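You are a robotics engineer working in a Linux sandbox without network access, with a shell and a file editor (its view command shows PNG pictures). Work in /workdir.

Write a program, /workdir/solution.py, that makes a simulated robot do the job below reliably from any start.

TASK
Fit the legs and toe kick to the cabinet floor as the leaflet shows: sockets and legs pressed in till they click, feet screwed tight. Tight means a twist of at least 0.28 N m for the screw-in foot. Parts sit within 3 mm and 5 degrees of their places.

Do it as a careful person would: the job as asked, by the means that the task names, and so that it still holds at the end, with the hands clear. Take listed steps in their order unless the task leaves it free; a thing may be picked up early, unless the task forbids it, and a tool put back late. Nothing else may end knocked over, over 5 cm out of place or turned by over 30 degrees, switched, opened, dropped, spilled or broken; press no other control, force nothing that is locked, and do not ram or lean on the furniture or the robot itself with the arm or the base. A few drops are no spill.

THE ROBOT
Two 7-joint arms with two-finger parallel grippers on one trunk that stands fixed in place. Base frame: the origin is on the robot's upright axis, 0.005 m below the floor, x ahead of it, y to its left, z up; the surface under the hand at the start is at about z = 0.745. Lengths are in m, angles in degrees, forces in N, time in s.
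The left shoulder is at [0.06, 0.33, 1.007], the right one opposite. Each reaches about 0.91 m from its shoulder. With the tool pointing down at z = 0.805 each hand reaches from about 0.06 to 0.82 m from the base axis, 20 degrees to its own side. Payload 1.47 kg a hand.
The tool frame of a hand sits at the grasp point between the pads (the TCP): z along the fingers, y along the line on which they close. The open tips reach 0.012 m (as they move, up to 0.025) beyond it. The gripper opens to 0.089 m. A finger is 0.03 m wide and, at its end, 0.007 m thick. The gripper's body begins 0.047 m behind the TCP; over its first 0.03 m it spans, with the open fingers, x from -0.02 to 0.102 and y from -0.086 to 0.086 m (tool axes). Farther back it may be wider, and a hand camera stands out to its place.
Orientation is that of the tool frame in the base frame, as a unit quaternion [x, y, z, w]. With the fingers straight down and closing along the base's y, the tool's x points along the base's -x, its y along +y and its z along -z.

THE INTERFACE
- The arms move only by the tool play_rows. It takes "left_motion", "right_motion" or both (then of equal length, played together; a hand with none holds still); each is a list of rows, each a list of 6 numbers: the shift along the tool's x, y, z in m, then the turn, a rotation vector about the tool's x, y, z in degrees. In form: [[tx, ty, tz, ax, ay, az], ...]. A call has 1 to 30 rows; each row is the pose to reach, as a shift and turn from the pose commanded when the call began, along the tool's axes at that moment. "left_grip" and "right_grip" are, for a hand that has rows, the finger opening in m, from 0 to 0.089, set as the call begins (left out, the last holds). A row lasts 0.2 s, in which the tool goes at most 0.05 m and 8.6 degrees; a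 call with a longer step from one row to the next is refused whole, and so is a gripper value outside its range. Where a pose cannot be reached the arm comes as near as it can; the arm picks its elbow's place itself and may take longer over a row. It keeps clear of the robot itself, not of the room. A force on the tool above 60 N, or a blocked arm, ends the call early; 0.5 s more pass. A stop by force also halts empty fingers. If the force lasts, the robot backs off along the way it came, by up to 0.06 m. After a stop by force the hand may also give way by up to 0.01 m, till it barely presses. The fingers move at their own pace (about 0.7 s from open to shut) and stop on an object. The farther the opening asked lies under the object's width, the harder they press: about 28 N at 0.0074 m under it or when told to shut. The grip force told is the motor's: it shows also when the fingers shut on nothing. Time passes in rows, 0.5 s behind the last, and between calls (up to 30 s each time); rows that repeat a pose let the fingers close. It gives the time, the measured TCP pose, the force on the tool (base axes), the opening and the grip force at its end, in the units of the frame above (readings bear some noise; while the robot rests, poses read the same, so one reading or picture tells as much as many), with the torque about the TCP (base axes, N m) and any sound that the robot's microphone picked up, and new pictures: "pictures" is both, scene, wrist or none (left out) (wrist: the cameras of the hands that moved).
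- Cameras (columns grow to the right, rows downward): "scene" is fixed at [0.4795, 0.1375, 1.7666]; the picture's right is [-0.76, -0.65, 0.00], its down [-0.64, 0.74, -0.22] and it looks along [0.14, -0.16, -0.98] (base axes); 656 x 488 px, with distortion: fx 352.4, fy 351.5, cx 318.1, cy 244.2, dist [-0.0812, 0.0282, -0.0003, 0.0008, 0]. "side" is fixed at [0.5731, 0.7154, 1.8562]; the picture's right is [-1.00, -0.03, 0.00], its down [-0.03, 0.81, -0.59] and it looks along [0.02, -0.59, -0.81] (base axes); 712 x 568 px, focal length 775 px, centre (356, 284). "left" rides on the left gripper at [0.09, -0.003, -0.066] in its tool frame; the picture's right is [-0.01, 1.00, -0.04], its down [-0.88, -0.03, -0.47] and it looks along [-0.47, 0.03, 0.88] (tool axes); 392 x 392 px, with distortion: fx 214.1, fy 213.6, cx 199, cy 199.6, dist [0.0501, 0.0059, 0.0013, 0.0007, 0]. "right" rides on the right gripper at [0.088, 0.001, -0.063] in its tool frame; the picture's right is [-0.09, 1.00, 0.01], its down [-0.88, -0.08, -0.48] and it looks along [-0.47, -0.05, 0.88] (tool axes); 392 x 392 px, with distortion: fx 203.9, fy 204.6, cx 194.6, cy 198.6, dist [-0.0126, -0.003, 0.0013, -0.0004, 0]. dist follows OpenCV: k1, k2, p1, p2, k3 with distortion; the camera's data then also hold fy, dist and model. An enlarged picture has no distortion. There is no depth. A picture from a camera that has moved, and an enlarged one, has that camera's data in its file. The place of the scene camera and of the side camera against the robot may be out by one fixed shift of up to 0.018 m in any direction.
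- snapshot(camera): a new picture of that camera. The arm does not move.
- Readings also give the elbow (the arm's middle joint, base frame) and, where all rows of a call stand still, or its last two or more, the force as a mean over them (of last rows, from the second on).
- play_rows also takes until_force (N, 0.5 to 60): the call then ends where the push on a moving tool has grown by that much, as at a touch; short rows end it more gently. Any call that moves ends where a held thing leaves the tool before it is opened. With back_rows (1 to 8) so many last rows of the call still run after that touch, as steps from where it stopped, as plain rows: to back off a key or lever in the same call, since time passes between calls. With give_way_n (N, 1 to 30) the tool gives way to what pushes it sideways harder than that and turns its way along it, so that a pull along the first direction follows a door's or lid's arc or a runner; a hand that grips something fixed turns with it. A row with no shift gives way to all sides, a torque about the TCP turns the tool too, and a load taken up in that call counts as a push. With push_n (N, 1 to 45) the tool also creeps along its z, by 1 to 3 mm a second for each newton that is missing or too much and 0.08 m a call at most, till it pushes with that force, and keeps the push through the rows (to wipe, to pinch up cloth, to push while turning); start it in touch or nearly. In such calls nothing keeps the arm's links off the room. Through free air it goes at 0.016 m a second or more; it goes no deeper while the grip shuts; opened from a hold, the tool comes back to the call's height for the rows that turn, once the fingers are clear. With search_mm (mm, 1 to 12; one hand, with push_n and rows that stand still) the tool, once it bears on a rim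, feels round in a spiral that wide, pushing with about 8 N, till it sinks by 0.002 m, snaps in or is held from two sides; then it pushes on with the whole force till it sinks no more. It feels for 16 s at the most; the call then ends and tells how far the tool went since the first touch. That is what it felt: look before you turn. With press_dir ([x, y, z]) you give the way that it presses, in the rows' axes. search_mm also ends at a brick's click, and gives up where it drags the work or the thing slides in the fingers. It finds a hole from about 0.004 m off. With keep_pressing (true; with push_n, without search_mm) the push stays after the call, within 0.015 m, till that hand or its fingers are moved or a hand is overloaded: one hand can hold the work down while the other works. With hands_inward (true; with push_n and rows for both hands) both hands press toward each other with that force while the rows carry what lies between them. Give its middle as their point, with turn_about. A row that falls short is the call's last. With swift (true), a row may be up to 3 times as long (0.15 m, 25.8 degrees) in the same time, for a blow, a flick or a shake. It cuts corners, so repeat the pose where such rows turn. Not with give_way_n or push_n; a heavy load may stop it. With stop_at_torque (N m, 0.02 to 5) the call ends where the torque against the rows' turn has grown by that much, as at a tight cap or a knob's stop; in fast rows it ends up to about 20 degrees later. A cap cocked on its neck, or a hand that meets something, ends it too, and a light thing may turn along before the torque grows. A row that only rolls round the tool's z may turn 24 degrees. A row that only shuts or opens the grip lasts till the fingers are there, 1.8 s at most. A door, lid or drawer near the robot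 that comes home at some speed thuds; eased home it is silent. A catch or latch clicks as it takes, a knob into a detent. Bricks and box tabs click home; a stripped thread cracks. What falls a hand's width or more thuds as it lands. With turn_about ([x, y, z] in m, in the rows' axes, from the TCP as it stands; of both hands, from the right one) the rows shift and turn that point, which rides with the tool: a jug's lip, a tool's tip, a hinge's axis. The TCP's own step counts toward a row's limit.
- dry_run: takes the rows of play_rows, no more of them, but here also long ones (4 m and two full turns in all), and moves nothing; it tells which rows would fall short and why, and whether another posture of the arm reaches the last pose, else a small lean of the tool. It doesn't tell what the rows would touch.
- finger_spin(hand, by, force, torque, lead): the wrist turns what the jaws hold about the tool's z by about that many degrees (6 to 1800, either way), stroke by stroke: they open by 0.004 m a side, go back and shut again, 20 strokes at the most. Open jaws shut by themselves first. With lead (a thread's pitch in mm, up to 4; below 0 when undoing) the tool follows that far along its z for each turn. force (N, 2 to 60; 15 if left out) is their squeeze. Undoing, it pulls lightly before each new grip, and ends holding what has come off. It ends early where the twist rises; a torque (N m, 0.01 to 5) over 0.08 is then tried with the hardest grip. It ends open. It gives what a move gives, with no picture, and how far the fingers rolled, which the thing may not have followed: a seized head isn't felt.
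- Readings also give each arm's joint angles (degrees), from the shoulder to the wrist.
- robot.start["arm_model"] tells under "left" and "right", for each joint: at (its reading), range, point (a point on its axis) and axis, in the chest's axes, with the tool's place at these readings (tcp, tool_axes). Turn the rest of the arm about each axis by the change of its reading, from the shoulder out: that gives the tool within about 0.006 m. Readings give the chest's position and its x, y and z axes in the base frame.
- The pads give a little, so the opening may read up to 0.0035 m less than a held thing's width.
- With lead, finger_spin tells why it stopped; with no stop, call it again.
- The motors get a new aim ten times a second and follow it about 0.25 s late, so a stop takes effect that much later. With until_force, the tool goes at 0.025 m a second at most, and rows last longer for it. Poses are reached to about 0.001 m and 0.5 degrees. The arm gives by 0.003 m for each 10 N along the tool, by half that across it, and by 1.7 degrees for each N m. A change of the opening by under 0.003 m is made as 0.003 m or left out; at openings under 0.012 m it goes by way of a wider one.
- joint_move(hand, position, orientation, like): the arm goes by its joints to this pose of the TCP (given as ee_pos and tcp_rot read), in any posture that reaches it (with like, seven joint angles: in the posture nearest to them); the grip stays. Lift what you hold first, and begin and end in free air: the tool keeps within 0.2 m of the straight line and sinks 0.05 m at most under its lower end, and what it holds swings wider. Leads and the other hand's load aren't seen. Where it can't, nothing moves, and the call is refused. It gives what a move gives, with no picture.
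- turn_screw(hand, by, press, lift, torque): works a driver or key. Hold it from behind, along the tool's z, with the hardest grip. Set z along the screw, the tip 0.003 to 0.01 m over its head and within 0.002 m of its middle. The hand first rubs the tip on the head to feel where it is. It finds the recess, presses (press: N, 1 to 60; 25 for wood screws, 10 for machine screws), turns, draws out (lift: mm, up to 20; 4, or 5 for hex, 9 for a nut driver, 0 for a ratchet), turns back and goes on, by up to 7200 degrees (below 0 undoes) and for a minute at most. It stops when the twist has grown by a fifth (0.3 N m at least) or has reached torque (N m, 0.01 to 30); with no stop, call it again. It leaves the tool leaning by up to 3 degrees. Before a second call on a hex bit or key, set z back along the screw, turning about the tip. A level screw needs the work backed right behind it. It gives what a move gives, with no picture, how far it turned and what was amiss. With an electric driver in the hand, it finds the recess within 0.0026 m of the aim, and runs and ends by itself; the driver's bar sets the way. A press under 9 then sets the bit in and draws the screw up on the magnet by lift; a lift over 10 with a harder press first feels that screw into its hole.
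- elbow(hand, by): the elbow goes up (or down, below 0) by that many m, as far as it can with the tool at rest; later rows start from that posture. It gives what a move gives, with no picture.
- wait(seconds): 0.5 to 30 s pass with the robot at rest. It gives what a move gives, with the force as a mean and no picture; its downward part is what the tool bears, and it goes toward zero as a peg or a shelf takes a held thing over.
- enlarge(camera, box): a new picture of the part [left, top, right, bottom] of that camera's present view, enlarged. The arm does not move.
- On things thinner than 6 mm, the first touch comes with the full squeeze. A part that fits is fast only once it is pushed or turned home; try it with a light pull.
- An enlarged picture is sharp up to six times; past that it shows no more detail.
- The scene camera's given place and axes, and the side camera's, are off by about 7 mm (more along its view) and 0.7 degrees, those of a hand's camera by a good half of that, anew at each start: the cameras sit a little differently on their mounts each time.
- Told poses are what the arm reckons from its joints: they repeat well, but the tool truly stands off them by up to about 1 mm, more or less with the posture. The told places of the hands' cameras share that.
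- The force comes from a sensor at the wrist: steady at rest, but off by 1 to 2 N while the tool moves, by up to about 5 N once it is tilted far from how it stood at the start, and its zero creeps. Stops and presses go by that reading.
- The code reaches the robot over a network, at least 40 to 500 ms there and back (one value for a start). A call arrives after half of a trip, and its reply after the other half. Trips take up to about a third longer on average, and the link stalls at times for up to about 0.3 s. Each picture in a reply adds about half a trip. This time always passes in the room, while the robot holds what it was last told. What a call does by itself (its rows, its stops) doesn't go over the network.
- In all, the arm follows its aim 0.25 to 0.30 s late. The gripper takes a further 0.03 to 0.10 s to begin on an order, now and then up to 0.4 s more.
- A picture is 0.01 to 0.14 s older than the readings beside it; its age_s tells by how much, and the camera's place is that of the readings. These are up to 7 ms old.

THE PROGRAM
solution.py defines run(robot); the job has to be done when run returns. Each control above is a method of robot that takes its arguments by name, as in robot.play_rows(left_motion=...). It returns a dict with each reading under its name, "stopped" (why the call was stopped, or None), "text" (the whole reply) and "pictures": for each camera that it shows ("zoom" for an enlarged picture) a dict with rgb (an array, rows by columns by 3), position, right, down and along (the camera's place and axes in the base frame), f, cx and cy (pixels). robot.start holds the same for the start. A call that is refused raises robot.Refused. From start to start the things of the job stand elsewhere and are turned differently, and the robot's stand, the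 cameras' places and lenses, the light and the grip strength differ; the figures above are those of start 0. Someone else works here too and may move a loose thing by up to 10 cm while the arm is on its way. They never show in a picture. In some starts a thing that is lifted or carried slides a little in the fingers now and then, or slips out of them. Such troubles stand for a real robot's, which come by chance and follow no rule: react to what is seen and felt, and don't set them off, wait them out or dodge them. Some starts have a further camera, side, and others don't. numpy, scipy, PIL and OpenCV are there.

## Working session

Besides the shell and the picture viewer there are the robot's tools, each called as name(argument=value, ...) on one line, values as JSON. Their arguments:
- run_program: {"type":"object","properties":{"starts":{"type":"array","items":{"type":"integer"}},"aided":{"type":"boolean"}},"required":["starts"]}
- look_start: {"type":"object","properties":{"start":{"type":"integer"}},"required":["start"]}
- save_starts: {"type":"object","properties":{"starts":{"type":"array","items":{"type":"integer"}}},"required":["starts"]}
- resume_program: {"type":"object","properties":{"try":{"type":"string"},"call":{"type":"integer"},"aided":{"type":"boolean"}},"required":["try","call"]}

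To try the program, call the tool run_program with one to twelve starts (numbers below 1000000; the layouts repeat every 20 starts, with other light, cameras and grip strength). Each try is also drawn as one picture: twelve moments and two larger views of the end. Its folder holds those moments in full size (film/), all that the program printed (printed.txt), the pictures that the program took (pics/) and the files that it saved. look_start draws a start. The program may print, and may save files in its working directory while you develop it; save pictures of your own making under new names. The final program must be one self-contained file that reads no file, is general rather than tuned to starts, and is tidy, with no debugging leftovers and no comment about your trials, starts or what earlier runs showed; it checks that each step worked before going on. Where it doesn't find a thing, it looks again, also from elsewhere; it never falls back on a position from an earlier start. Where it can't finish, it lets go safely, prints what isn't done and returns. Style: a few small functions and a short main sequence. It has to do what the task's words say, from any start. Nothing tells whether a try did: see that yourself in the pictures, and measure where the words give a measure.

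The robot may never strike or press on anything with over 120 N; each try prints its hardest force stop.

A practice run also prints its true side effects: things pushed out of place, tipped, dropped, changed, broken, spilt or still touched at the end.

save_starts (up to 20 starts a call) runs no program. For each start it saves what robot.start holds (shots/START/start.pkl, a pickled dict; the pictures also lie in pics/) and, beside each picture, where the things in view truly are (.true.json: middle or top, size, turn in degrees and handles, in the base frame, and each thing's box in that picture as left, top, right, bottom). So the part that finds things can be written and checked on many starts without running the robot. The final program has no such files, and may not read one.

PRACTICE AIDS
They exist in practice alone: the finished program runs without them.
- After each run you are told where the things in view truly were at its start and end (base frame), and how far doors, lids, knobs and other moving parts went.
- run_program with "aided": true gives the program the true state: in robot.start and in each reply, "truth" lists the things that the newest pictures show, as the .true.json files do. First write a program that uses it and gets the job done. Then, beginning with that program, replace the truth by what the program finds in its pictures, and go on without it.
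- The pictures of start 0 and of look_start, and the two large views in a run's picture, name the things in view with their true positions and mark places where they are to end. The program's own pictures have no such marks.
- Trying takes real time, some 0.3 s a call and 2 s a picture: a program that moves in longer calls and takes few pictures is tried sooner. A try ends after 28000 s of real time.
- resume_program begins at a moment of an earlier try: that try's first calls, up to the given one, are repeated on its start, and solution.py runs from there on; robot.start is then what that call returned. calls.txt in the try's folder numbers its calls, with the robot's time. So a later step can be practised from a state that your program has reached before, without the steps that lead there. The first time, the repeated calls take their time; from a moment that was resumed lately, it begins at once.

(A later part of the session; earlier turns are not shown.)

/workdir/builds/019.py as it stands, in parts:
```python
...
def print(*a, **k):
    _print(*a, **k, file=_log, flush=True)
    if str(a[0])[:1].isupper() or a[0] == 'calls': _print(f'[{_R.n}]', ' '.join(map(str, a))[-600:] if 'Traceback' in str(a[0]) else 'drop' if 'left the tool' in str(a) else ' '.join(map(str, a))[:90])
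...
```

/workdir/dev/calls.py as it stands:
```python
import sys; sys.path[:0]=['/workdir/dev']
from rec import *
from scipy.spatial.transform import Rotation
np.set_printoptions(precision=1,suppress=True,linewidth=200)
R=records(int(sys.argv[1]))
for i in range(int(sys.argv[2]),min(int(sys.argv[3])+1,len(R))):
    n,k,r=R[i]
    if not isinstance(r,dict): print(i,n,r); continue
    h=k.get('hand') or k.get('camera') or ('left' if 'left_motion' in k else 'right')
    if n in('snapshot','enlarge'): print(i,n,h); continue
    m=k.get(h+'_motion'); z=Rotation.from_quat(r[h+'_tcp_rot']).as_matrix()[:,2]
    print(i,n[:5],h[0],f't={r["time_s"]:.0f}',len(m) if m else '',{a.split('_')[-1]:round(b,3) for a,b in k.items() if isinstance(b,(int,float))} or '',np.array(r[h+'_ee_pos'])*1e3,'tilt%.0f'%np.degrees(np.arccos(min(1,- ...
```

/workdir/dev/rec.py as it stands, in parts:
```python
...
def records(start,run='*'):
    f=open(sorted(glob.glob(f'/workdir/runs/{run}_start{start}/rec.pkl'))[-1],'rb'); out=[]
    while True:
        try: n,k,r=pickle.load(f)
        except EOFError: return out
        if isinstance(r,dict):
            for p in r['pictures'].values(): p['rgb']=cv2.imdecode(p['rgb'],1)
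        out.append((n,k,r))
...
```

```bash
cd /workdir && python3 dev/calls.py 25 150 201; grep -n "survey" runs/019_start25/log.txt | head -2; ls runs/019_start25 runs/019_start25/film
```

```text
150 play_ l t=287 1 {'grip': 0.059} [ 412.8 -123.5  777.5] tilt2 F [0.  0.2 0.2] w59.3  
151 play_ l t=289 3  [ 412.6 -123.7  816.8] tilt2 F [0.1 0.3 0. ] w59.3  
152 play_ r t=320 1 {'grip': 0.048} [ 299.9 -560.4 1057.3] tilt0 F [-0.4  0.  -0.2] w48.5  
153 joint l t=323   [535.6 285.6 966.7] tilt1 F [0.2 0.3 0.3] w59.3  
154 joint l t=325   [ 300.   559.1 1057.2] tilt0 F [0.2 0.3 0.4] w59.3  
155 joint r t=327   [ 498.1 -520.  1000.3] tilt31 F [-0.5 -0.3 -0.1] w48.5  
156 joint r t=329   [ 659.9 -428.1  870.7] tilt64 F [-0.4 -0.3 -0.7] w48.5  
157 play_ r t=330 3  [ 658.9 -427.4  822.1] tilt64 F [-0.4  0.  -0.5] w48.5  
158 snapshot right
159 play_ r t=332 2  [ 659.6 -428.5  802.5] tilt64 F [-0.6  0.1 -0.8] w48.5  
160 play_ r t=335 12 {'force': 6} [ 659.8 -428.   762.6] tilt64 F [-0.6  0.2 -0.4] w48.5  
161 play_ r t=336 1 {'grip': 0.0} [ 659.6 -428.   762.6] tilt64 F [-0.6  0.1 -0.4] w34.8  
162 play_ r t=338 2  [ 660.  -427.1  793. ] tilt64 F [-0.3  0.  -0.8] w34.8  
163 play_ r t=339 5  [ 660.1 -428.   890.6] tilt64 F [-0.5  0.1 -1. ] w34.8  
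164 joint r t=342   [ 567.6 -174.3  883.3] tilt44 F [-0.2  0.  -0.8] w34.8  
165 joint r t=344   [399.8 -34.3 891.5] tilt26 F [-0.6 -0.1 -0.7] w34.8  
166 play_ r t=346 4  [400.9 -34.3 809.5] tilt26 F [-0.6 -0.1 -0.5] w34.8  
167 play_ r t=349 12 {'force': 4} [400.  -34.4 780.8] tilt26 F [-0.5 -0.3  0.6] w34.8  hand): the force on the tool changed by as mu
168 play_ r t=350 1 {'grip': 0.048} [400.  -34.4 780.8] tilt26 F [-0.5  0.  -0.2] w47.5  
169 play_ r t=352 4  [400.2 -34.5 840.5] tilt26 F [-0.4  0.  -0.5] w47.5  
170 play_ l t=355 1 {'grip': 0.048} [ 299.9  559.8 1057.1] tilt0 F [0.2 0.3 0.2] w48.0  
171 joint r t=358   [ 467.9 -328.5  966.8] tilt13 F [-0.3  0.2 -0.4] w47.5  
172 joint r t=359   [ 299.8 -558.9 1057.2] tilt0 F [-0.4 -0.2 -0.5] w47.5  
173 joint l t=362   [478.  387.4 964.9] tilt36 F [1.1 0.4 0.8] w48.0  
174 joint l t=365   [379.2 -35.6 839.8] tilt52 F [1.5 0.2 0.3] w48.0  
175 snapshot left
176 play_ l t=367 2  [376.3 -39.6 821. ] tilt52 F [1.6 0.1 0.3] w48.0  
177 play_ l t=370 12 {'force': 6} [376.8 -38.7 779.9] tilt52 F [1.6 0.3 0.5] w48.0  
178 play_ l t=372 1 {'grip': 0.0} [376.9 -38.7 780. ] tilt52 F [1.6 0.1 0.5] w34.3  
179 play_ l t=373 2  [376.6 -38.4 810.2] tilt52 F [ 1.7  0.2 -0.1] w34.3  
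180 play_ l t=375 4  [376.7 -39.1 890.8] tilt52 F [ 1.6  0.2 -0.1] w34.3  
181 joint l t=377   [445.   46.6 892.1] tilt41 F [1.3 0.3 0.6] w34.3  
182 joint l t=379   [404.7  41.1 891.2] tilt38 F [0.9 0.7 0. ] w34.3  
183 play_ l t=380 2  [404.6  42.  867.8] tilt38 F [1.1 0.6 0.1] w34.3  
184 play_ l t=384 14 {'force': 4} [404.1  41.3 848.7] tilt38 F [1.1 0.5 1. ] w34.3  and): the force on the tool changed by as muc
185 play_ l t=385 3  [409.7  47.6 863.6] tilt38 F [ 0.9  0.4 -0.1] w34.3  
186 snapshot left
187 play_ l t=386 2  [408.5  48.9 854.3] tilt38 F [ 0.8  0.5 -0.1] w34.3  
188 play_ l t=388 2  [407.9  47.7 852.1] tilt38 F [ 1.   0.4 -0.1] w34.3  
189 play_ l t=391 14 {'force': 11} [409.   48.5 826.2] tilt38 F [2.2 0.2 0.2] w34.3  
190 play_ l t=393 1 {'grip': 0.048} [408.   48.9 826.2] tilt39 F [1.1 0.6 0.3] w47.5  
191 play_ l t=394 3  [408.1  48.8 871.5] tilt38 F [0.8 0.5 0.3] w47.5  
192 play_ l t=395 1 {'grip': 0.0} [408.3  48.7 871. ] tilt38 F [1.  0.3 0.4] w0.0  
193 play_ l t=397 2  [407.9  49.4 890.7] tilt38 F [1.3 0.4 0.3] w0.0  
194 joint l t=399   [399.5  56.8 898.9] tilt0 F [ 0.1  0.2 -0.1] w0.0  
195 snapshot left
196 play_ l t=400 3  [399.2  55.6 865.5] tilt0 F [0.2 0.3 0.1] w0.0  
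197 play_ l t=402 4 {'force': 4} [399.2  56.8 858.3] tilt0 F [0.3 0.1 0.2] w0.0  
198 play_ l t=406 23 {'force': 44} [399.   57.7 858.4] tilt1 F [-0.8  0.6  2.9] w0.0  and): the force on the tool changed by as muc
199 play_ l t=411 26 {'force': 53} [398.4  59.  858.3] tilt1 F [-1.3  1.5  4.8] w0.0  and): the force on the tool changed by as muc
200 play_ l t=413 3  [398.2  59.4 897.2] tilt1 F [ 0.3  0.4 -0.3] w0.0  
201 play_ l t=414 1 {'grip': 0.013} [398.3  59.  897.4] tilt1 F [0.3 0.4 0. ] w12.7  
6:[62] survey s=1.0258 [ 0.4882 -0.0283  0.74  ] f0(474,-253,6) f0(478,-345,6) f0(563,-249,6) f0(568,-341,6) l180(640,-337,19) l180(661,-415,3) l90(559,-464,1) l90(801,-248,-1) s0(475,324,11) s0(489,218,11) s0(568,335,11) s0(581,229,12) t0(742,-4,23)
56:[237] survey s=1.0258 [ 0.487  -0.0278  0.74  ] f0(473,-252,7) f0(477,-345,6) f0(564,-249,6) f0(567,-340,4) l0(639,-337,3) l90(559,-464,0) l90(801,-248,-1) t0(742,-4,23)
runs/019_start25:
calls.txt
film
film.png
fits.pkl
log.txt
pics
printed.txt
rec.pkl
solution.py

runs/019_start25/film:
00_0s.png
01_24s.png
02_64s.png
03_123s.png
04_155s.png
05_220s.png
06_272s.png
07_399s.png
08_510s.png
09_648s.png
10_930s.png
11_1018s.png
```

```bash
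cd /workdir && cat > dev/tr.py <<'E'
import sys; sys.path[:0]=['/workdir/dev']
from rec import *
# usage: tr.py START namepart  -> changes in truth of things with that name
R=records(int(sys.argv[1])); last={}
a,b=(int(sys.argv[3]),int(sys.argv[4])) if len(sys.argv)>3 else (0,1e9)
for i,(n,k,r) in enumerate(R):
    if not isinstance(r,dict): continue
    for t in r.get('truth') or []:
        if sys.argv[2] not in t['name']: continue
        c=np.array(t.get('centre') or t.get('top')); key=np.r_[c*1e3,t.get('tilt',0)/3]
        if t['name'] not in last or np.abs(key-last[t['name']]).max()>2.5:
            last[t['name']]=key
            if a<=i<=b: print(i,t['name'],(c*1e3).round(),{x:y for x,y in t.items() if x in('tilt','turn','tilt_deg','turn_deg')})
E
python3 dev/tr.py 25 leg; python3 - <<'E'
import sys; sys.path[:0]=['/workdir/dev']
from rec import *
R=records(25); print([t for t in R[0][2]['truth'] if 'leg' in t['name']])
E
```

```text
0 leg socket [568. 336. 762.] {'tilt': 0}
0 leg socket [581. 230. 762.] {'tilt': 0}
0 leg socket [476. 325. 762.] {'tilt': 0}
0 leg socket [489. 219. 762.] {'tilt': 0}
0 cabinet leg [ 560. -464.  748.] {'tilt': 90}
0 cabinet leg [ 640. -338.  775.] {'tilt': 0}
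0 cabinet leg [ 802. -247.  748.] {'tilt': 90}
0 cabinet leg [ 662. -415.  771.] {'tilt': 0}
0 leg parts board [ 577. -294.  742.] {'tilt': 0}
0 leg socket parts board [528. 277. 742.] {'tilt': 0}
1 leg socket [568. 336. 762.] {'tilt': 0}
1 leg socket [581. 230. 762.] {'tilt': 0}
1 leg socket [476. 325. 762.] {'tilt': 0}
1 leg socket [489. 219. 762.] {'tilt': 0}
1 cabinet leg [ 560. -464.  748.] {'tilt': 90}
1 cabinet leg [ 640. -338.  775.] {'tilt': 0}
1 cabinet leg [ 802. -247.  748.] {'tilt': 90}
1 cabinet leg [ 662. -415.  771.] {'tilt': 0}
2 leg socket [568. 336. 762.] {'tilt': 0}
2 leg socket [581. 230. 762.] {'tilt': 0}
2 leg socket [476. 325. 762.] {'tilt': 0}
2 leg socket [489. 219. 762.] {'tilt': 0}
2 cabinet leg [ 560. -464.  748.] {'tilt': 90}
2 cabinet leg [ 640. -338.  775.] {'tilt': 0}
2 cabinet leg [ 802. -247.  748.] {'tilt': 90}
2 cabinet leg [ 662. -415.  771.] {'tilt': 0}
3 leg socket [568. 336. 762.] {'tilt': 0}
3 leg socket [581. 230. 762.] {'tilt': 0}
3 leg socket [476. 325. 762.] {'tilt': 0}
3 leg socket [489. 219. 762.] {'tilt': 0}
3 cabinet leg [ 560. -464.  748.] {'tilt': 90}
3 cabinet leg [ 640. -338.  775.] {'tilt': 0}
3 cabinet leg [ 802. -247.  748.] {'tilt': 90}
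3 cabinet leg [ 662. -415.  771.] {'tilt': 0}
4 leg socket [568. 336. 762.] {'tilt': 0}
4 leg socket [581. 230. 762.] {'tilt': 0}
4 leg socket [476. 325. 762.] {'tilt': 0}
4 leg socket [489. 219. 762.] {'tilt': 0}
4 cabinet leg [ 560. -464.  748.] {'tilt': 90}
4 cabinet leg [ 640. -338.  775.] {'tilt': 0}
4 cabinet leg [ 802. -247.  748.] {'tilt': 90}
4 cabinet leg [ 662. -415.  771.] {'tilt': 0}
5 leg socket [568. 336. 762.] {'tilt': 0}
5 leg socket [581. 230. 762.] {'tilt': 0}
5 leg socket [476. 325. 762.] {'tilt': 0}
5 leg socket [489. 219. 762.] {'tilt': 0}
5 cabinet leg [ 560. -464.  748.] {'tilt': 90}
5 cabinet leg [ 640. -338.  775.] {'tilt': 0}
5 cabinet leg [ 802. -247.  748.] {'tilt': 90}
5 cabinet leg [ 662. -415.  771.] {'tilt': 0}
6 leg socket [568. 336. 762.] {'tilt': 0}
6 leg socket [581. 230. 762.] {'tilt': 0}
6 leg socket [476. 325. 762.] {'tilt': 0}
6 leg socket [489. 219. 762.] {'tilt': 0}
6 cabinet leg [ 560. -464.  748.] {'tilt': 90}
6 cabinet leg [ 640. -338.  775.] {'tilt': 0}
6 cabinet leg [ 802. -247.  748.] {'tilt': 90}
6 cabinet leg [ 662. -415.  771.] {'tilt': 0}
7 leg socket [568. 336. 762.] {'tilt': 0}
7 leg socket [581. 230. 762.] {'tilt': 0}
7 leg socket [476. 325. 762.] {'tilt': 0}
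7 leg socket [489. 219. 762.] {'tilt': 0}
7 cabinet leg [ 560. -464.  748.] {'tilt': 90}
7 cabinet leg [ 640. -338.  775.] {'tilt': 0}
7 cabinet leg [ 802. -247.  748.] {'tilt': 90}
7 cabinet leg [ 662. -415.  771.] {'tilt': 0}
8 leg socket [568. 336. 762.] {'tilt': 0}
8 leg socket [581. 230. 762.] {'tilt': 0}
8 leg socket [476. 325. 762.] {'tilt': 0}
8 leg socket [489. 219. 762.] {'tilt': 0}
8 cabinet leg [ 560. -464.  748.] {'tilt': 90}
8 cabinet leg [ 640. -338.  775.] {'tilt': 0}
8 cabinet leg [ 802. -247.  748.] {'tilt': 90}
8 cabinet leg [ 662. -415.  771.] {'tilt': 0}
9 leg socket [568. 336. 762.] {'tilt': 0}
9 leg socket [581. 230. 762.] {'tilt': 0}
9 leg socket [476. 325. 762.] {'tilt': 0}
9 leg socket [489. 219. 762.] {'tilt': 0}
9 cabinet leg [ 560. -464.  748.] {'tilt': 90}
9 cabinet leg [ 640. -338.  775.] {'tilt': 0}
9 cabinet leg [ 802. -247.  748.] {'tilt': 90}
9 cabinet leg [ 662. -415.  771.] {'tilt': 0}
10 leg socket [568. 336. 762.] {'tilt': 0}
10 leg socket [581. 230. 762.] {'tilt': 0}
10 leg socket [476. 325. 762.] {'tilt': 0}
10 leg socket [489. 219. 762.] {'tilt': 0}
10 cabinet leg [ 560. -464.  748.] {'tilt': 90}
10 cabinet leg [ 640. -338.  775.] {'tilt': 0}
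10 cabinet leg [ 802. -247.  748.] {'tilt': 90}
10 cabinet leg [ 662. -415.  771.] {'tilt': 0}
11 leg socket [568. 336. 762.] {'tilt': 0}
11 leg socket [581. 230. 762.] {'tilt': 0}
11 leg socket [476. 325. 762.] {'tilt': 0}
11 leg socket [489. 219. 762.] {'tilt': 0}
11 cabinet leg [ 560. -464.  748.] {'tilt': 90}
11 cabinet leg [ 640. -338.  775.] {'tilt': 0}
11 cabinet leg [ 802. -247.  748.] {'tilt': 90}
11 cabinet leg [ 662. -415.  771.] {'tilt': 0}
12 leg socket [568. 336. 762.] {'tilt': 0}
12 leg socket [581. 230. 762.] {'tilt': 0}
12 leg socket [476. 325. 762.] {'tilt': 0}
12 leg socket [489. 219. 762.] {'tilt': 0}
12 cabinet leg [ 560. -464.  748.] {'tilt': 90}
12 cabinet leg [ 640. -338.  775.] {'tilt': 0}
12 cabinet leg [ 802. -247.  748.] {'tilt': 90}
12 cabinet leg [ 662. -415.  771.] {'tilt': 0}
13 leg socket [568. 336. 762.] {'tilt': 0}
13 leg socket [581. 230. 762.] {'tilt': 0}
13 leg socket [476. 325. 762.] {'tilt': 0}
13 leg socket [489. 219. 762.] {'tilt': 0}
13 cabinet leg [ 560. -464.  748.] {'tilt': 90}
13 cabinet leg [ 640. -338.  775.] {'tilt': 0}
13 cabinet leg [ 802. -247.  748.] {'tilt': 90}
13 cabinet leg [ 662. -415.  771.] {'tilt': 0}
14 leg socket [568. 336. 762.] {'tilt': 0}
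14 leg socket [581. 230. 762.] {'tilt': 0}
14 leg socket [476. 325. 762.] {'tilt': 0}
14 leg socket [489. 219. 762.] {'tilt': 0}
14 cabinet leg [ 560. -464.  748.] {'tilt': 90}
14 cabinet leg [ 640. -338.  775.] {'tilt': 0}
14 cabinet leg [ 802. -247.  748.] {'tilt': 90}
14 cabinet leg [ 662. -415.  771.] {'tilt': 0}
15 leg socket [568. 336. 762.] {'tilt': 0}
15 leg socket [581. 230. 762.] {'tilt': 0}
15 leg socket [476. 325. 762.] {'tilt': 0}
15 leg socket [489. 219. 762.] {'tilt': 0}
15 cabinet leg [ 560. -464.  748.] {'tilt': 90}
15 cabinet leg [ 640. -338.  775.] {'tilt': 0}
15 cabinet leg [ 802. -247.  748.] {'tilt': 90}
15 cabinet leg [ 662. -415.  771.] {'tilt': 0}
16 leg socket [568. 336. 762.] {'tilt': 0}
16 leg socket [581. 230. 762.] {'tilt': 0}
16 leg socket [476. 325. 762.] {'tilt': 0}
16 leg socket [489. 219. 762.] {'tilt': 0}
16 cabinet leg [ 560. -464.  748.] {'tilt': 90}
16 cabinet leg [ 640. -338.  775.] {'tilt': 0}
16 cabinet leg [ 802. -247.  748.] {'tilt': 90}
16 cabinet leg [ 662. -415.  771.] {'tilt': 0}
17 leg socket [568. 336. 762.] {'tilt': 0}
17 leg socket [581. 230. 762.] {'tilt': 0}
17 leg socket [476. 325. 762.] {'tilt': 0}
17 leg socket [489. 219. 762.] {'tilt': 0}
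17 cabinet leg [ 560. -464.  748.] {'tilt': 90}
17 cabinet leg [ 640. -338.  775.] {'tilt': 0}
17 cabinet leg [ 802. -247.  748.] {'tilt': 90}
17 cabinet leg [ 662. -415.  771.] {'tilt': 0}
18 leg socket [568. 336. 762.] {'tilt': 0}
18 leg socket [581. 230. 762.] {'tilt': 0}
18 leg socket [476. 325. 762.] {'tilt': 0}
18 leg socket [489. 219. 762.] {'tilt': 0}
18 cabinet leg [ 560. -464.  748.] {'tilt': 90}
18 cabinet leg [ 640. -338.  775.] {'tilt': 0}
18 cabinet leg [ 802. -247.  748.] {'tilt': 90}
18 cabinet leg [ 662. -415.  771.] {'tilt': 0}
19 leg socket [568. 336. 762.] {'tilt': 0}
19 leg socket [581. 230. 762.] {'tilt': 0}
19 leg socket [476. 325. 762.] {'tilt': 0}
19 leg socket [489. 219. 762.] {'tilt': 0}
19 cabinet leg [ 560. -464.  748.] {'tilt': 90}
19 cabinet leg [ 640. -338.  775.] {'tilt': 0}
19 cabinet leg [ 802. -247.  748.] {'tilt': 90}
19 cabinet leg [ 662. -415.  771.] {'tilt': 0}
20 leg socket [568. 336. 762.] {'tilt': 0}
20 leg socket [581. 230. 762.] {'tilt': 0}
20 leg socket [476. 325. 762.] {'tilt': 0}
20 leg socket [489. 219. 762.] {'tilt': 0}
20 cabinet leg [ 560. -464.  748.] {'tilt': 90}
20 cabinet leg [ 640. -338.  775.] {'tilt': 0}
20 cabinet leg [ 802. -247.  748.] {'tilt': 90}
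20 cabinet leg [ 662. -415.  771.] {'tilt': 0}
21 leg socket [568. 336. 762.] {'tilt': 0}
21 leg socket [581. 230. 762.] {'tilt': 0}
21 leg socket [476. 325. 762.] {'tilt': 0}
21 leg socket [489. 219. 762.] {'tilt': 0}
21 cabinet leg [ 560. -464.  748.] {'tilt': 90}
21 cabinet leg [ 640. -338.  775.] {'tilt': 0}
21 cabinet leg [ 802. -247.  748.] {'tilt': 90}
21 cabinet leg [ 662. -415.  771.] {'tilt': 0}
22 leg socket [568. 336. 762.] {'tilt': 0}
22 leg socket [581. 230. 762.] {'tilt': 0}
22 leg socket [476. 325. 762.] {'tilt': 0}
22 leg socket [489. 219. 762.] {'tilt': 0}
22 cabinet leg [ 560. -464.  748.] {'tilt': 90}
22 cabinet leg [ 640. -338.  775.] {'tilt': 0}
22 cabinet leg [ 802. -247.  748.] {'tilt': 90}
22 cabinet leg [ 662. -415.  771.] {'tilt': 0}
23 leg socket [568. 336. 762.] {'tilt': 0}
23 leg socket [581. 230. 762.] {'tilt': 0}
23 leg socket [476. 325. 762.] {'tilt': 0}
23 leg socket [489. 219. 762.] {'tilt': 0}
23 cabinet leg [ 560. -464.  748.] {'tilt': 90}
23 cabinet leg [ 640. -338.  775.] {'tilt': 0}
23 cabinet leg [ 802. -247.  748.] {'tilt': 90}
23 cabinet leg [ 662. -415.  771.] {'tilt': 0}
24 leg socket [568. 336. 762.] {'tilt': 0}
24 leg socket [581. 230. 762.] {'tilt': 0}
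24 leg socket [476. 325. 762.] {'tilt': 0}
24 leg socket [489. 219. 762.] {'tilt': 0}
24 cabinet leg [ 560. -464.  748.] {'tilt': 90}
24 cabinet leg [ 640. -338.  775.] {'tilt': 0}
24 cabinet leg [ 802. -247.  748.] {'tilt': 90}
24 cabinet leg [ 662. -415.  771.] {'tilt': 0}
25 leg socket [568. 336. 762.] {'tilt': 0}
25 leg socket [581. 230. 762.] {'tilt': 0}
25 leg socket [476. 325. 762.] {'tilt': 0}
25 leg socket [489. 219. 762.] {'tilt': 0}
25 cabinet leg [ 560. -464.  748.] {'tilt': 90}
25 cabinet leg [ 640. -338.  775.] {'tilt': 0}
25 cabinet leg [ 802. -247.  748.] {'tilt': 90}
25 cabinet leg [ 662. -415.  771.] {'tilt': 0}
26 leg socket [568. 336. 762.] {'tilt': 0}
26 leg socket [581. 230. 762.] {'tilt': 0}
26 leg socket [476. 325. 762.] {'tilt': 0}
26 leg socket [489. 219. 762.] {'tilt': 0}
26 cabinet leg [ 560. -464.  748.] {'tilt': 90}
26 cabinet leg [ 640. -338.  775.] {'tilt': 0}
26 cabinet leg [ 802. -247.  748.] {'tilt': 90}
26 cabinet leg [ 662. -415.  771.] {'tilt': 0}
27 leg socket [568. 336. 762.] {'tilt': 0}
27 leg socket [581. 230. 762.] {'tilt': 0}
27 leg socket [476. 325. 762.] {'tilt': 0}
27 leg socket [489. 219. 762.] {'tilt': 0}
27 cabinet leg [ 560. -464.  748.] {'tilt': 90}
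27 cabinet leg [ 640. -338.  775.] {'tilt': 0}
27 cabinet leg [ 802. -247.  748.] {'tilt': 90}
27 cabinet leg [ 662. -415.  771.] {'tilt': 0}
28 leg socket [568. 336. 762.] {'tilt': 0}
28 leg socket [581. 230. 762.] {'tilt': 0}
28 leg socket [476. 325. 762.] {'tilt': 0}
28 leg socket [489. 219. 762.] {'tilt': 0}
28 cabinet leg [ 560. -464.  748.] {'tilt': 90}
28 cabinet leg [ 640. -338.  775.] {'tilt': 0}
28 cabinet leg [ 802. -247.  748.] {'tilt': 90}
28 cabinet leg [ 662. -415.  771.] {'tilt': 0}
29 leg socket [568. 336. 762.] {'tilt': 0}
29 leg socket [581. 230. 762.] {'tilt': 0}
29 leg socket [476. 325. 762.] {'tilt': 0}
29 leg socket [489. 219. 762.] {'tilt': 0}
29 cabinet leg [ 560. -464.  748.] {'tilt': 90}
29 cabinet leg [ 640. -338.  775.] {'tilt': 0}
29 cabinet leg [ 802. -247.  748.] {'tilt': 90}
29 cabinet leg [ 662. -415.  771.] {'tilt': 0}
30 leg socket [568. 336. 762.] {'tilt': 0}
30 leg socket [581. 230. 762.] {'tilt': 0}
30 leg socket [476. 325. 762.] {'tilt': 0}
30 leg socket [489. 219. 762.] {'tilt': 0}
30 cabinet leg [ 560. -464.  748.] {'tilt': 90}
30 cabinet leg [ 640. -338.  775.] {'tilt': 0}
30 cabinet leg [ 802. -247.  748.] {'tilt': 90}
30 cabinet leg [ 662. -415.  771.] {'tilt': 0}
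31 leg socket [568. 336. 762.] {'tilt': 0}
31 leg socket [581. 230. 762.] {'tilt': 0}
31 leg socket [476. 325. 762.] {'tilt': 0}
31 leg socket [489. 219. 762.] {'tilt': 0}
31 cabinet leg [ 560. -464.  748.] {'tilt': 90}
31 cabinet leg [ 640. -338.  775.] {'tilt': 0}
31 cabinet leg [ 802. -247.  748.] {'tilt': 90}
31 cabinet leg [ 662. -415.  771.] {'tilt': 0}
32 leg socket [568. 336. 762.] {'tilt': 0}
32 leg socket [581. 230. 762.] {'tilt': 0}
32 leg socket [476. 325. 762.] {'tilt': 0}
32 leg socket [489. 219. 762.] {'tilt': 0}
32 cabinet leg [ 560. -464.  748.] {'tilt': 90}
32 cabinet leg [ 640. -338.  775.] {'tilt': 0}
32 cabinet leg [ 802. -247.  748.] {'tilt': 90}
32 cabinet leg [ 662. -415.  771.] {'tilt': 0}
33 leg socket [568. 336. 762.] {'tilt': 0}
33 leg socket [581. 230. 762.] {'tilt': 0}
33 leg socket [476. 325. 762.] {'tilt': 0}
33 leg socket [489. 219. 762.] {'tilt': 0}
33 cabinet leg [ 560. -464.  748.] {'tilt': 90}
33 cabinet leg [ 640. -338.  775.] {'tilt': 0}
33 cabinet leg [ 802. -247.  748.] {'tilt': 90}
33 cabinet leg [ 662. -415.  771.] {'tilt': 0}
34 leg socket [568. 336. 762.] {'tilt': 0}
34 leg socket [581. 230. 762.] {'tilt': 0}
34 leg socket [476. 325. 762.] {'tilt': 0}
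34 leg socket [489. 219. 762.] {'tilt': 0}
34 cabinet leg [ 560. -464.  748.] {'tilt': 90}
34 cabinet leg [ 640. -338.  775.] {'tilt': 0}
34 cabinet leg [ 802. -247.  748.] {'tilt': 90}
34 cabinet leg [ 662. -415.  771.] {'tilt': 0}
35 leg socket [568. 336. 762.] {'tilt': 0}
35 leg socket [581. 230. 762.] {'tilt': 0}
35 leg socket [476. 325. 762.] {'tilt': 0}
35 leg socket [489. 219. 762.] {'tilt': 0}
35 cabinet leg [ 560. -464.  748.] {'tilt': 90}
35 cabinet leg [ 640. -338.  775.] {'tilt': 0}
35 cabinet leg [ 802. -247.  748.] {'tilt': 90}
35 cabinet leg [ 662. -415.  771.] {'tilt': 0}
36 leg socket [568. 336. 762.] {'tilt': 0}
36 leg socket [581. 230. 762.] {'tilt': 0}
36 leg socket [476. 325. 762.] {'tilt': 0}
36 leg socket [489. 219. 762.] {'tilt': 0}
36 cabinet leg [ 560. -464.  748.] {'tilt': 90}
36 cabinet leg [ 640. -338.  775.] {'tilt': 0}
36 cabinet leg [ 802. -247.  748.] {'tilt': 90}
36 cabinet leg [ 662. -415.  771.] {'tilt': 0}
37 leg socket [568. 336. 762.] {'tilt': 0}
37 leg socket [581. 230. 762.] {'tilt': 0}
37 leg socket [476. 325. 762.] {'tilt': 0}
37 leg socket [489. 219. 762.] {'tilt': 0}
37 cabinet leg [ 560. -464.  748.] {'tilt': 90}
37 cabinet leg [ 640. -338.  775.] {'tilt': 0}
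37 cabinet leg [ 802. -247.  748.] {'tilt': 90}
37 cabinet leg [ 662. -415.  771.] {'tilt': 0}
38 leg socket [568. 336. 762.] {'tilt': 0}
38 leg socket [581. 230. 762.] {'tilt': 0}
38 leg socket [476. 325. 762.] {'tilt': 0}
38 leg socket [489. 219. 762.] {'tilt': 0}
38 cabinet leg [ 560. -464.  748.] {'tilt': 90}
38 cabinet leg [ 640. -338.  775.] {'tilt': 0}
38 cabinet leg [ 802. -247.  748.] {'tilt': 90}
38 cabinet leg [ 662. -415.  771.] {'tilt': 0}
39 leg socket [568. 336. 762.] {'tilt': 0}
39 leg socket [581. 230. 762.] {'tilt': 0}
39 leg socket [476. 325. 762.] {'tilt': 0}
39 leg socket [489. 219. 762.] {'tilt': 0}
39 cabinet leg [ 560. -464.  748.] {'tilt': 90}
39 cabinet leg [ 640. -338.  775.] {'tilt': 0}
39 cabinet leg [ 802. -247.  748.] {'tilt': 90}
39 cabinet leg [ 662. -415.  771.] {'tilt': 0}
40 leg socket [568. 336. 762.] {'tilt': 0}
40 leg socket [581. 230. 762.] {'tilt': 0}
40 leg socket [476. 325. 762.] {'tilt': 0}
40 leg socket [489. 219. 762.] {'tilt': 0}
40 cabinet leg [ 560. -464.  748.] {'tilt': 90}
40 cabinet leg [ 640. -338.  775.] {'tilt': 0}
40 cabinet leg [ 802. -247.  748.] {'tilt': 90}
40 cabinet leg [ 662. -415.  771.] {'tilt': 0}
41 leg socket [568. 336. 762.] {'tilt': 0}
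41 leg socket [581. 230. 762.] {'tilt': 0}
41 leg socket [476. 325. 762.] {'tilt': 0}
41 leg socket [489. 219. 762.] {'tilt': 0}
< truncated lines 335-3435 >
...793.] {'tilt': 180}
429 leg socket [ 535. -114.  758.] {'tilt': 0}
429 leg socket [400.  57. 758.] {'tilt': 0}
429 leg socket [ 412. -123.  758.] {'tilt': 0}
429 leg socket [522.  66. 758.] {'tilt': 0}
429 cabinet leg [ 560. -464.  748.] {'tilt': 90}
429 cabinet leg [ 640. -338.  775.] {'tilt': 0}
429 cabinet leg [ 802. -247.  748.] {'tilt': 90}
429 cabinet leg [400.  58. 793.] {'tilt': 180}
430 leg socket [ 535. -114.  758.] {'tilt': 0}
430 leg socket [400.  57. 758.] {'tilt': 0}
430 leg socket [ 412. -123.  758.] {'tilt': 0}
430 leg socket [522.  66. 758.] {'tilt': 0}
430 cabinet leg [ 560. -464.  748.] {'tilt': 90}
430 cabinet leg [ 640. -338.  775.] {'tilt': 0}
430 cabinet leg [ 802. -247.  748.] {'tilt': 90}
430 cabinet leg [400.  58. 793.] {'tilt': 180}
431 leg socket [ 535. -114.  758.] {'tilt': 0}
431 leg socket [400.  57. 758.] {'tilt': 0}
431 leg socket [ 412. -123.  758.] {'tilt': 0}
431 leg socket [522.  66. 758.] {'tilt': 0}
431 cabinet leg [ 560. -464.  748.] {'tilt': 90}
431 cabinet leg [ 640. -338.  775.] {'tilt': 0}
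431 cabinet leg [ 802. -247.  748.] {'tilt': 90}
431 cabinet leg [400.  58. 793.] {'tilt': 180}
432 leg socket [ 535. -114.  758.] {'tilt': 0}
432 leg socket [400.  57. 758.] {'tilt': 0}
432 leg socket [ 412. -123.  758.] {'tilt': 0}
432 leg socket [522.  66. 758.] {'tilt': 0}
432 cabinet leg [ 560. -464.  748.] {'tilt': 90}
432 cabinet leg [ 640. -338.  775.] {'tilt': 0}
432 cabinet leg [ 802. -247.  748.] {'tilt': 90}
432 cabinet leg [400.  58. 793.] {'tilt': 180}
433 leg socket [ 535. -114.  758.] {'tilt': 0}
433 leg socket [400.  57. 758.] {'tilt': 0}
433 leg socket [ 412. -123.  758.] {'tilt': 0}
433 leg socket [522.  66. 758.] {'tilt': 0}
433 cabinet leg [ 560. -464.  748.] {'tilt': 90}
433 cabinet leg [ 640. -338.  775.] {'tilt': 0}
433 cabinet leg [ 802. -247.  748.] {'tilt': 90}
433 cabinet leg [400.  58. 793.] {'tilt': 180}
434 leg socket [ 535. -114.  758.] {'tilt': 0}
434 leg socket [400.  57. 758.] {'tilt': 0}
434 leg socket [ 412. -123.  758.] {'tilt': 0}
434 leg socket [522.  66. 758.] {'tilt': 0}
434 cabinet leg [ 560. -464.  748.] {'tilt': 90}
434 cabinet leg [ 640. -338.  775.] {'tilt': 0}
434 cabinet leg [ 802. -247.  748.] {'tilt': 90}
434 cabinet leg [400.  58. 793.] {'tilt': 180}
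435 leg socket [ 535. -114.  758.] {'tilt': 0}
435 leg socket [400.  57. 758.] {'tilt': 0}
435 leg socket [ 412. -123.  758.] {'tilt': 0}
435 leg socket [522.  66. 758.] {'tilt': 0}
435 cabinet leg [ 560. -464.  748.] {'tilt': 90}
435 cabinet leg [ 640. -338.  775.] {'tilt': 0}
435 cabinet leg [ 802. -247.  748.] {'tilt': 90}
435 cabinet leg [400.  58. 793.] {'tilt': 180}
436 leg socket [ 535. -114.  758.] {'tilt': 0}
436 leg socket [400.  57. 758.] {'tilt': 0}
436 leg socket [ 412. -123.  758.] {'tilt': 0}
436 leg socket [522.  66. 758.] {'tilt': 0}
436 cabinet leg [ 560. -464.  748.] {'tilt': 90}
436 cabinet leg [ 640. -338.  775.] {'tilt': 0}
436 cabinet leg [ 802. -247.  748.] {'tilt': 90}
436 cabinet leg [400.  58. 793.] {'tilt': 180}
437 leg socket [ 535. -114.  758.] {'tilt': 0}
437 leg socket [400.  57. 758.] {'tilt': 0}
437 leg socket [ 412. -123.  758.] {'tilt': 0}
437 leg socket [522.  66. 758.] {'tilt': 0}
437 cabinet leg [ 560. -464.  748.] {'tilt': 90}
437 cabinet leg [ 640. -338.  775.] {'tilt': 0}
437 cabinet leg [ 802. -247.  748.] {'tilt': 90}
437 cabinet leg [400.  58. 793.] {'tilt': 180}
438 leg socket [ 535. -114.  758.] {'tilt': 0}
438 leg socket [400.  57. 758.] {'tilt': 0}
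438 leg socket [ 412. -123.  758.] {'tilt': 0}
438 leg socket [522.  66. 758.] {'tilt': 0}
438 cabinet leg [ 560. -464.  748.] {'tilt': 90}
438 cabinet leg [ 640. -338.  775.] {'tilt': 0}
438 cabinet leg [ 802. -247.  748.] {'tilt': 90}
438 cabinet leg [400.  58. 793.] {'tilt': 180}
439 leg socket [ 535. -114.  758.] {'tilt': 0}
439 leg socket [400.  57. 758.] {'tilt': 0}
439 leg socket [ 412. -123.  758.] {'tilt': 0}
439 leg socket [522.  66. 758.] {'tilt': 0}
439 cabinet leg [ 560. -464.  748.] {'tilt': 90}
439 cabinet leg [ 640. -338.  775.] {'tilt': 0}
439 cabinet leg [ 802. -247.  748.] {'tilt': 90}
439 cabinet leg [400.  58. 793.] {'tilt': 180}
440 leg socket [ 535. -114.  758.] {'tilt': 0}
440 leg socket [400.  57. 758.] {'tilt': 0}
440 leg socket [ 412. -123.  758.] {'tilt': 0}
440 leg socket [522.  66. 758.] {'tilt': 0}
440 cabinet leg [ 560. -464.  748.] {'tilt': 90}
440 cabinet leg [ 640. -338.  775.] {'tilt': 0}
440 cabinet leg [ 802. -247.  748.] {'tilt': 90}
440 cabinet leg [400.  58. 793.] {'tilt': 180}
441 leg socket [ 535. -114.  758.] {'tilt': 0}
441 leg socket [400.  57. 758.] {'tilt': 0}
441 leg socket [ 412. -123.  758.] {'tilt': 0}
441 leg socket [522.  66. 758.] {'tilt': 0}
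441 cabinet leg [ 560. -464.  748.] {'tilt': 90}
441 cabinet leg [ 640. -338.  775.] {'tilt': 0}
441 cabinet leg [ 802. -247.  748.] {'tilt': 90}
441 cabinet leg [400.  58. 793.] {'tilt': 180}
442 leg socket [ 535. -114.  758.] {'tilt': 0}
442 leg socket [400.  57. 758.] {'tilt': 0}
442 leg socket [ 412. -123.  758.] {'tilt': 0}
442 leg socket [522.  66. 758.] {'tilt': 0}
442 cabinet leg [ 560. -464.  748.] {'tilt': 90}
442 cabinet leg [ 640. -338.  775.] {'tilt': 0}
442 cabinet leg [ 802. -247.  748.] {'tilt': 90}
442 cabinet leg [400.  58. 793.] {'tilt': 180}
443 leg socket [ 535. -114.  758.] {'tilt': 0}
443 leg socket [400.  57. 758.] {'tilt': 0}
443 leg socket [ 412. -123.  758.] {'tilt': 0}
443 leg socket [522.  66. 758.] {'tilt': 0}
443 cabinet leg [ 560. -464.  748.] {'tilt': 90}
443 cabinet leg [ 640. -338.  775.] {'tilt': 0}
443 cabinet leg [ 802. -247.  748.] {'tilt': 90}
443 cabinet leg [400.  58. 793.] {'tilt': 180}
444 leg socket [ 535. -114.  758.] {'tilt': 0}
444 leg socket [400.  57. 758.] {'tilt': 0}
444 leg socket [ 412. -123.  758.] {'tilt': 0}
444 leg socket [522.  66. 758.] {'tilt': 0}
444 cabinet leg [ 560. -464.  748.] {'tilt': 90}
444 cabinet leg [ 640. -338.  775.] {'tilt': 0}
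444 cabinet leg [ 802. -247.  748.] {'tilt': 90}
444 cabinet leg [400.  58. 793.] {'tilt': 180}
445 leg socket [ 535. -114.  758.] {'tilt': 0}
445 leg socket [400.  57. 758.] {'tilt': 0}
445 leg socket [ 412. -123.  758.] {'tilt': 0}
445 leg socket [522.  66. 758.] {'tilt': 0}
445 cabinet leg [ 560. -464.  748.] {'tilt': 90}
445 cabinet leg [ 640. -338.  775.] {'tilt': 0}
445 cabinet leg [ 802. -247.  748.] {'tilt': 90}
445 cabinet leg [400.  58. 793.] {'tilt': 180}
446 leg socket [ 535. -114.  758.] {'tilt': 0}
446 leg socket [400.  57. 758.] {'tilt': 0}
446 leg socket [ 412. -123.  758.] {'tilt': 0}
446 leg socket [522.  66. 758.] {'tilt': 0}
446 cabinet leg [ 560. -464.  748.] {'tilt': 90}
446 cabinet leg [ 640. -338.  775.] {'tilt': 0}
446 cabinet leg [ 802. -247.  748.] {'tilt': 90}
446 cabinet leg [400.  58. 793.] {'tilt': 180}
447 leg socket [ 535. -114.  758.] {'tilt': 0}
447 leg socket [400.  57. 758.] {'tilt': 0}
447 leg socket [ 412. -123.  758.] {'tilt': 0}
447 leg socket [522.  66. 758.] {'tilt': 0}
447 cabinet leg [ 560. -464.  748.] {'tilt': 90}
447 cabinet leg [ 640. -338.  775.] {'tilt': 0}
447 cabinet leg [ 802. -247.  748.] {'tilt': 90}
447 cabinet leg [400.  58. 793.] {'tilt': 180}
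448 leg socket [ 535. -114.  758.] {'tilt': 0}
448 leg socket [400.  57. 758.] {'tilt': 0}
448 leg socket [ 412. -123.  758.] {'tilt': 0}
448 leg socket [522.  66. 758.] {'tilt': 0}
448 cabinet leg [ 560. -464.  748.] {'tilt': 90}
448 cabinet leg [ 640. -338.  775.] {'tilt': 0}
448 cabinet leg [ 802. -247.  748.] {'tilt': 90}
448 cabinet leg [400.  58. 793.] {'tilt': 180}
449 leg socket [ 535. -114.  758.] {'tilt': 0}
449 leg socket [400.  57. 758.] {'tilt': 0}
449 leg socket [ 412. -123.  758.] {'tilt': 0}
449 leg socket [522.  66. 758.] {'tilt': 0}
449 cabinet leg [ 560. -464.  748.] {'tilt': 90}
449 cabinet leg [ 640. -338.  775.] {'tilt': 0}
449 cabinet leg [ 802. -247.  748.] {'tilt': 90}
449 cabinet leg [400.  58. 793.] {'tilt': 180}
450 leg socket [ 535. -114.  758.] {'tilt': 0}
450 leg socket [400.  57. 758.] {'tilt': 0}
450 leg socket [ 412. -123.  758.] {'tilt': 0}
450 leg socket [522.  66. 758.] {'tilt': 0}
450 cabinet leg [ 560. -464.  748.] {'tilt': 90}
450 cabinet leg [ 640. -338.  775.] {'tilt': 0}
450 cabinet leg [ 802. -247.  748.] {'tilt': 90}
450 cabinet leg [400.  58. 793.] {'tilt': 180}
451 leg socket [ 535. -114.  758.] {'tilt': 0}
451 leg socket [400.  57. 758.] {'tilt': 0}
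451 leg socket [ 412. -123.  758.] {'tilt': 0}
451 leg socket [522.  66. 758.] {'tilt': 0}
451 cabinet leg [ 560. -464.  748.] {'tilt': 90}
451 cabinet leg [ 640. -338.  775.] {'tilt': 0}
451 cabinet leg [ 802. -247.  748.] {'tilt': 90}
451 cabinet leg [400.  58. 793.] {'tilt': 180}
452 leg socket [ 535. -114.  758.] {'tilt': 0}
452 leg socket [400.  57. 758.] {'tilt': 0}
452 leg socket [ 412. -123.  758.] {'tilt': 0}
452 leg socket [522.  66. 758.] {'tilt': 0}
452 cabinet leg [ 560. -464.  748.] {'tilt': 90}
452 cabinet leg [ 640. -338.  775.] {'tilt': 0}
452 cabinet leg [ 802. -247.  748.] {'tilt': 90}
452 cabinet leg [400.  58. 793.] {'tilt': 180}
453 leg socket [ 535. -114.  758.] {'tilt': 0}
453 leg socket [400.  57. 758.] {'tilt': 0}
453 leg socket [ 412. -123.  758.] {'tilt': 0}
453 leg socket [522.  66. 758.] {'tilt': 0}
453 cabinet leg [ 560. -464.  748.] {'tilt': 90}
453 cabinet leg [ 640. -338.  775.] {'tilt': 0}
453 cabinet leg [ 802. -247.  748.] {'tilt': 90}
453 cabinet leg [400.  58. 793.] {'tilt': 180}
454 leg socket [ 535. -114.  758.] {'tilt': 0}
454 leg socket [400.  57. 758.] {'tilt': 0}
454 leg socket [ 412. -123.  758.] {'tilt': 0}
454 leg socket [522.  66. 758.] {'tilt': 0}
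454 cabinet leg [ 560. -464.  748.] {'tilt': 90}
454 cabinet leg [ 640. -338.  775.] {'tilt': 0}
454 cabinet leg [ 802. -247.  748.] {'tilt': 90}
454 cabinet leg [400.  58. 793.] {'tilt': 180}
455 leg socket [ 535. -114.  758.] {'tilt': 0}
455 leg socket [400.  57. 758.] {'tilt': 0}
455 leg socket [ 412. -123.  758.] {'tilt': 0}
455 leg socket [522.  66. 758.] {'tilt': 0}
455 cabinet leg [ 560. -464.  748.] {'tilt': 90}
455 cabinet leg [ 640. -338.  775.] {'tilt': 0}
455 cabinet leg [ 802. -247.  748.] {'tilt': 90}
455 cabinet leg [400.  58. 793.] {'tilt': 180}
456 leg socket [ 535. -114.  758.] {'tilt': 0}
456 leg socket [400.  57. 758.] {'tilt': 0}
456 leg socket [ 412. -123.  758.] {'tilt': 0}
456 leg socket [522.  66. 758.] {'tilt': 0}
456 cabinet leg [ 560. -464.  748.] {'tilt': 90}
456 cabinet leg [ 640. -338.  775.] {'tilt': 0}
456 cabinet leg [ 802. -247.  748.] {'tilt': 90}
456 cabinet leg [400.  58. 793.] {'tilt': 180}
457 leg socket [ 535. -114.  758.] {'tilt': 0}
457 leg socket [400.  57. 758.] {'tilt': 0}
457 leg socket [ 412. -123.  758.] {'tilt': 0}
457 leg socket [522.  66. 758.] {'tilt': 0}
457 cabinet leg [ 560. -464.  748.] {'tilt': 90}
457 cabinet leg [ 640. -338.  775.] {'tilt': 0}
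457 cabinet leg [ 802. -247.  748.] {'tilt': 90}
457 cabinet leg [400.  58. 794.] {'tilt': 179}
458 leg socket [ 535. -114.  758.] {'tilt': 0}
458 leg socket [400.  57. 758.] {'tilt': 0}
458 leg socket [ 412. -123.  758.] {'tilt': 0}
458 leg socket [522.  66. 758.] {'tilt': 0}
458 cabinet leg [ 560. -464.  748.] {'tilt': 90}
458 cabinet leg [ 640. -338.  775.] {'tilt': 0}
458 cabinet leg [ 802. -247.  748.] {'tilt': 90}
458 cabinet leg [400.  58. 794.] {'tilt': 179}
459 leg socket [ 535. -114.  758.] {'tilt': 0}
459 leg socket [400.  57. 758.] {'tilt': 0}
459 leg socket [ 412. -123.  758.] {'tilt': 0}
459 leg socket [522.  66. 758.] {'tilt': 0}
459 cabinet leg [ 560. -464.  748.] {'tilt': 90}
459 cabinet leg [ 640. -338.  775.] {'tilt': 0}
459 cabinet leg [ 802. -247.  748.] {'tilt': 90}
459 cabinet leg [400.  58. 793.] {'tilt': 180}
460 leg socket [ 535. -114.  758.] {'tilt': 0}
460 leg socket [400.  57. 758.] {'tilt': 0}
460 leg socket [ 412. -123.  758.] {'tilt': 0}
460 leg socket [522.  66. 758.] {'tilt': 0}
460 cabinet leg [ 560. -464.  748.] {'tilt': 90}
460 cabinet leg [ 640. -338.  775.] {'tilt': 0}
460 cabinet leg [ 802. -247.  748.] {'tilt': 90}
460 cabinet leg [400.  58. 793.] {'tilt': 180}
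461 leg socket [ 535. -114.  758.] {'tilt': 0}
461 leg socket [400.  57. 758.] {'tilt': 0}
461 leg socket [ 412. -123.  758.] {'tilt': 0}
461 leg socket [522.  66. 758.] {'tilt': 0}
461 cabinet leg [ 560. -464.  748.] {'tilt': 90}
461 cabinet leg [ 640. -338.  775.] {'tilt': 0}
461 cabinet leg [ 802. -247.  748.] {'tilt': 90}
461 cabinet leg [400.  58. 793.] {'tilt': 180}
462 leg socket [ 535. -114.  758.] {'tilt': 0}
462 leg socket [400.  57. 758.] {'tilt': 0}
462 leg socket [ 412. -123.  758.] {'tilt': 0}
462 leg socket [522.  66. 758.] {'tilt': 0}
462 cabinet leg [ 560. -464.  748.] {'tilt': 90}
462 cabinet leg [ 640. -338.  775.] {'tilt': 0}
462 cabinet leg [ 802. -247.  748.] {'tilt': 90}
462 cabinet leg [400.  58. 793.] {'tilt': 180}
463 leg socket [ 535. -114.  758.] {'tilt': 0}
463 leg socket [400.  57. 758.] {'tilt': 0}
463 leg socket [ 412. -123.  758.] {'tilt': 0}
463 leg socket [522.  66. 758.] {'tilt': 0}
463 cabinet leg [ 560. -464.  748.] {'tilt': 90}
463 cabinet leg [ 640. -338.  775.] {'tilt': 0}
463 cabinet leg [ 802. -247.  748.] {'tilt': 90}
463 cabinet leg [400.  58. 793.] {'tilt': 180}
464 leg socket [ 535. -114.  758.] {'tilt': 0}
464 leg socket [400.  57. 758.] {'tilt': 0}
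464 leg socket [ 412. -123.  758.] {'tilt': 0}
464 leg socket [522.  66. 758.] {'tilt': 0}
464 cabinet leg [ 560. -464.  748.] {'tilt': 90}
464 cabinet leg [ 640. -338.  775.] {'tilt': 0}
464 cabinet leg [ 802. -247.  748.] {'tilt': 90}
464 cabinet leg [400.  58. 793.] {'tilt': 180}
[{'name': 'leg socket', 'centre': [0.568, 0.336, 0.762], 'size': [0.074, 0.051, 0.037], 'yaw': 97.0, 'tilt': 0, 'foot_top_z': [0.743, 0.78]}, {'name': 'leg socket', 'centre': [0.581, 0.23, 0.762], 'size': [0.074, 0.051, 0.037], 'yaw': 97.0, 'tilt': 0, 'foot_top_z': [0.743, 0.78]}, {'name': 'leg socket', 'centre': [0.476, 0.325, 0.762], 'size': [0.074, 0.051, 0.037], 'yaw': 97.0, 'tilt': 0, 'foot_top_z': [0.743, 0.78]}, {'name': 'leg socket', 'centre': [0.489, 0.219, 0.762], 'size': [0.074, 0.051, 0.037], 'yaw': 97.0, 'tilt': 0, 'foot_top_z': [0.743, 0.78]}, {'name': 'cabinet leg', 'centre': [0.56, -0.464, 0.748], 'size': [0.035, 0.035, 0.08], 'yaw': 50.0, 'tilt': 90, 'foot_top_z': [0.731, 0.766]}, {'name': 'cabinet leg', 'centre': [0.64, -0.338, 0.775], 'size': [0.035, 0.035, 0.08], 'yaw': 153.0, 'tilt': 0, 'foot_top_z': [0.735, 0.815]}, {'name': 'cabinet leg', 'centre': [0.802, -0.247, 0.748], 'size': [0.035, 0.035, 0.08], 'yaw': -72.0, 'tilt': 90, 'foot_top_z': [0.731, 0.766]}, {'name': 'cabinet leg', 'centre': [0.662, -0.415, 0.771], 'size': [0.035, 0.035, 0.08], 'yaw': 24.0, 'tilt': 0, 'foot_top_z': [0.731, 0.811]}, {'name': 'leg parts board', 'centre': [0.577, -0.294, 0.742], 'size': [0.174, 0.308, 0.023], 'yaw': -87.0, 'tilt': 0, 'foot_top_z': [0.731, 0.753]}, {'name': 'leg socket parts board', 'centre': [0.528, 0.277, 0.742], 'size': [0.205, 0.174, 0.023], 'yaw': -83.0, 'tilt': 0, 'foot_top_z': [0.731, 0.753]}]
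```

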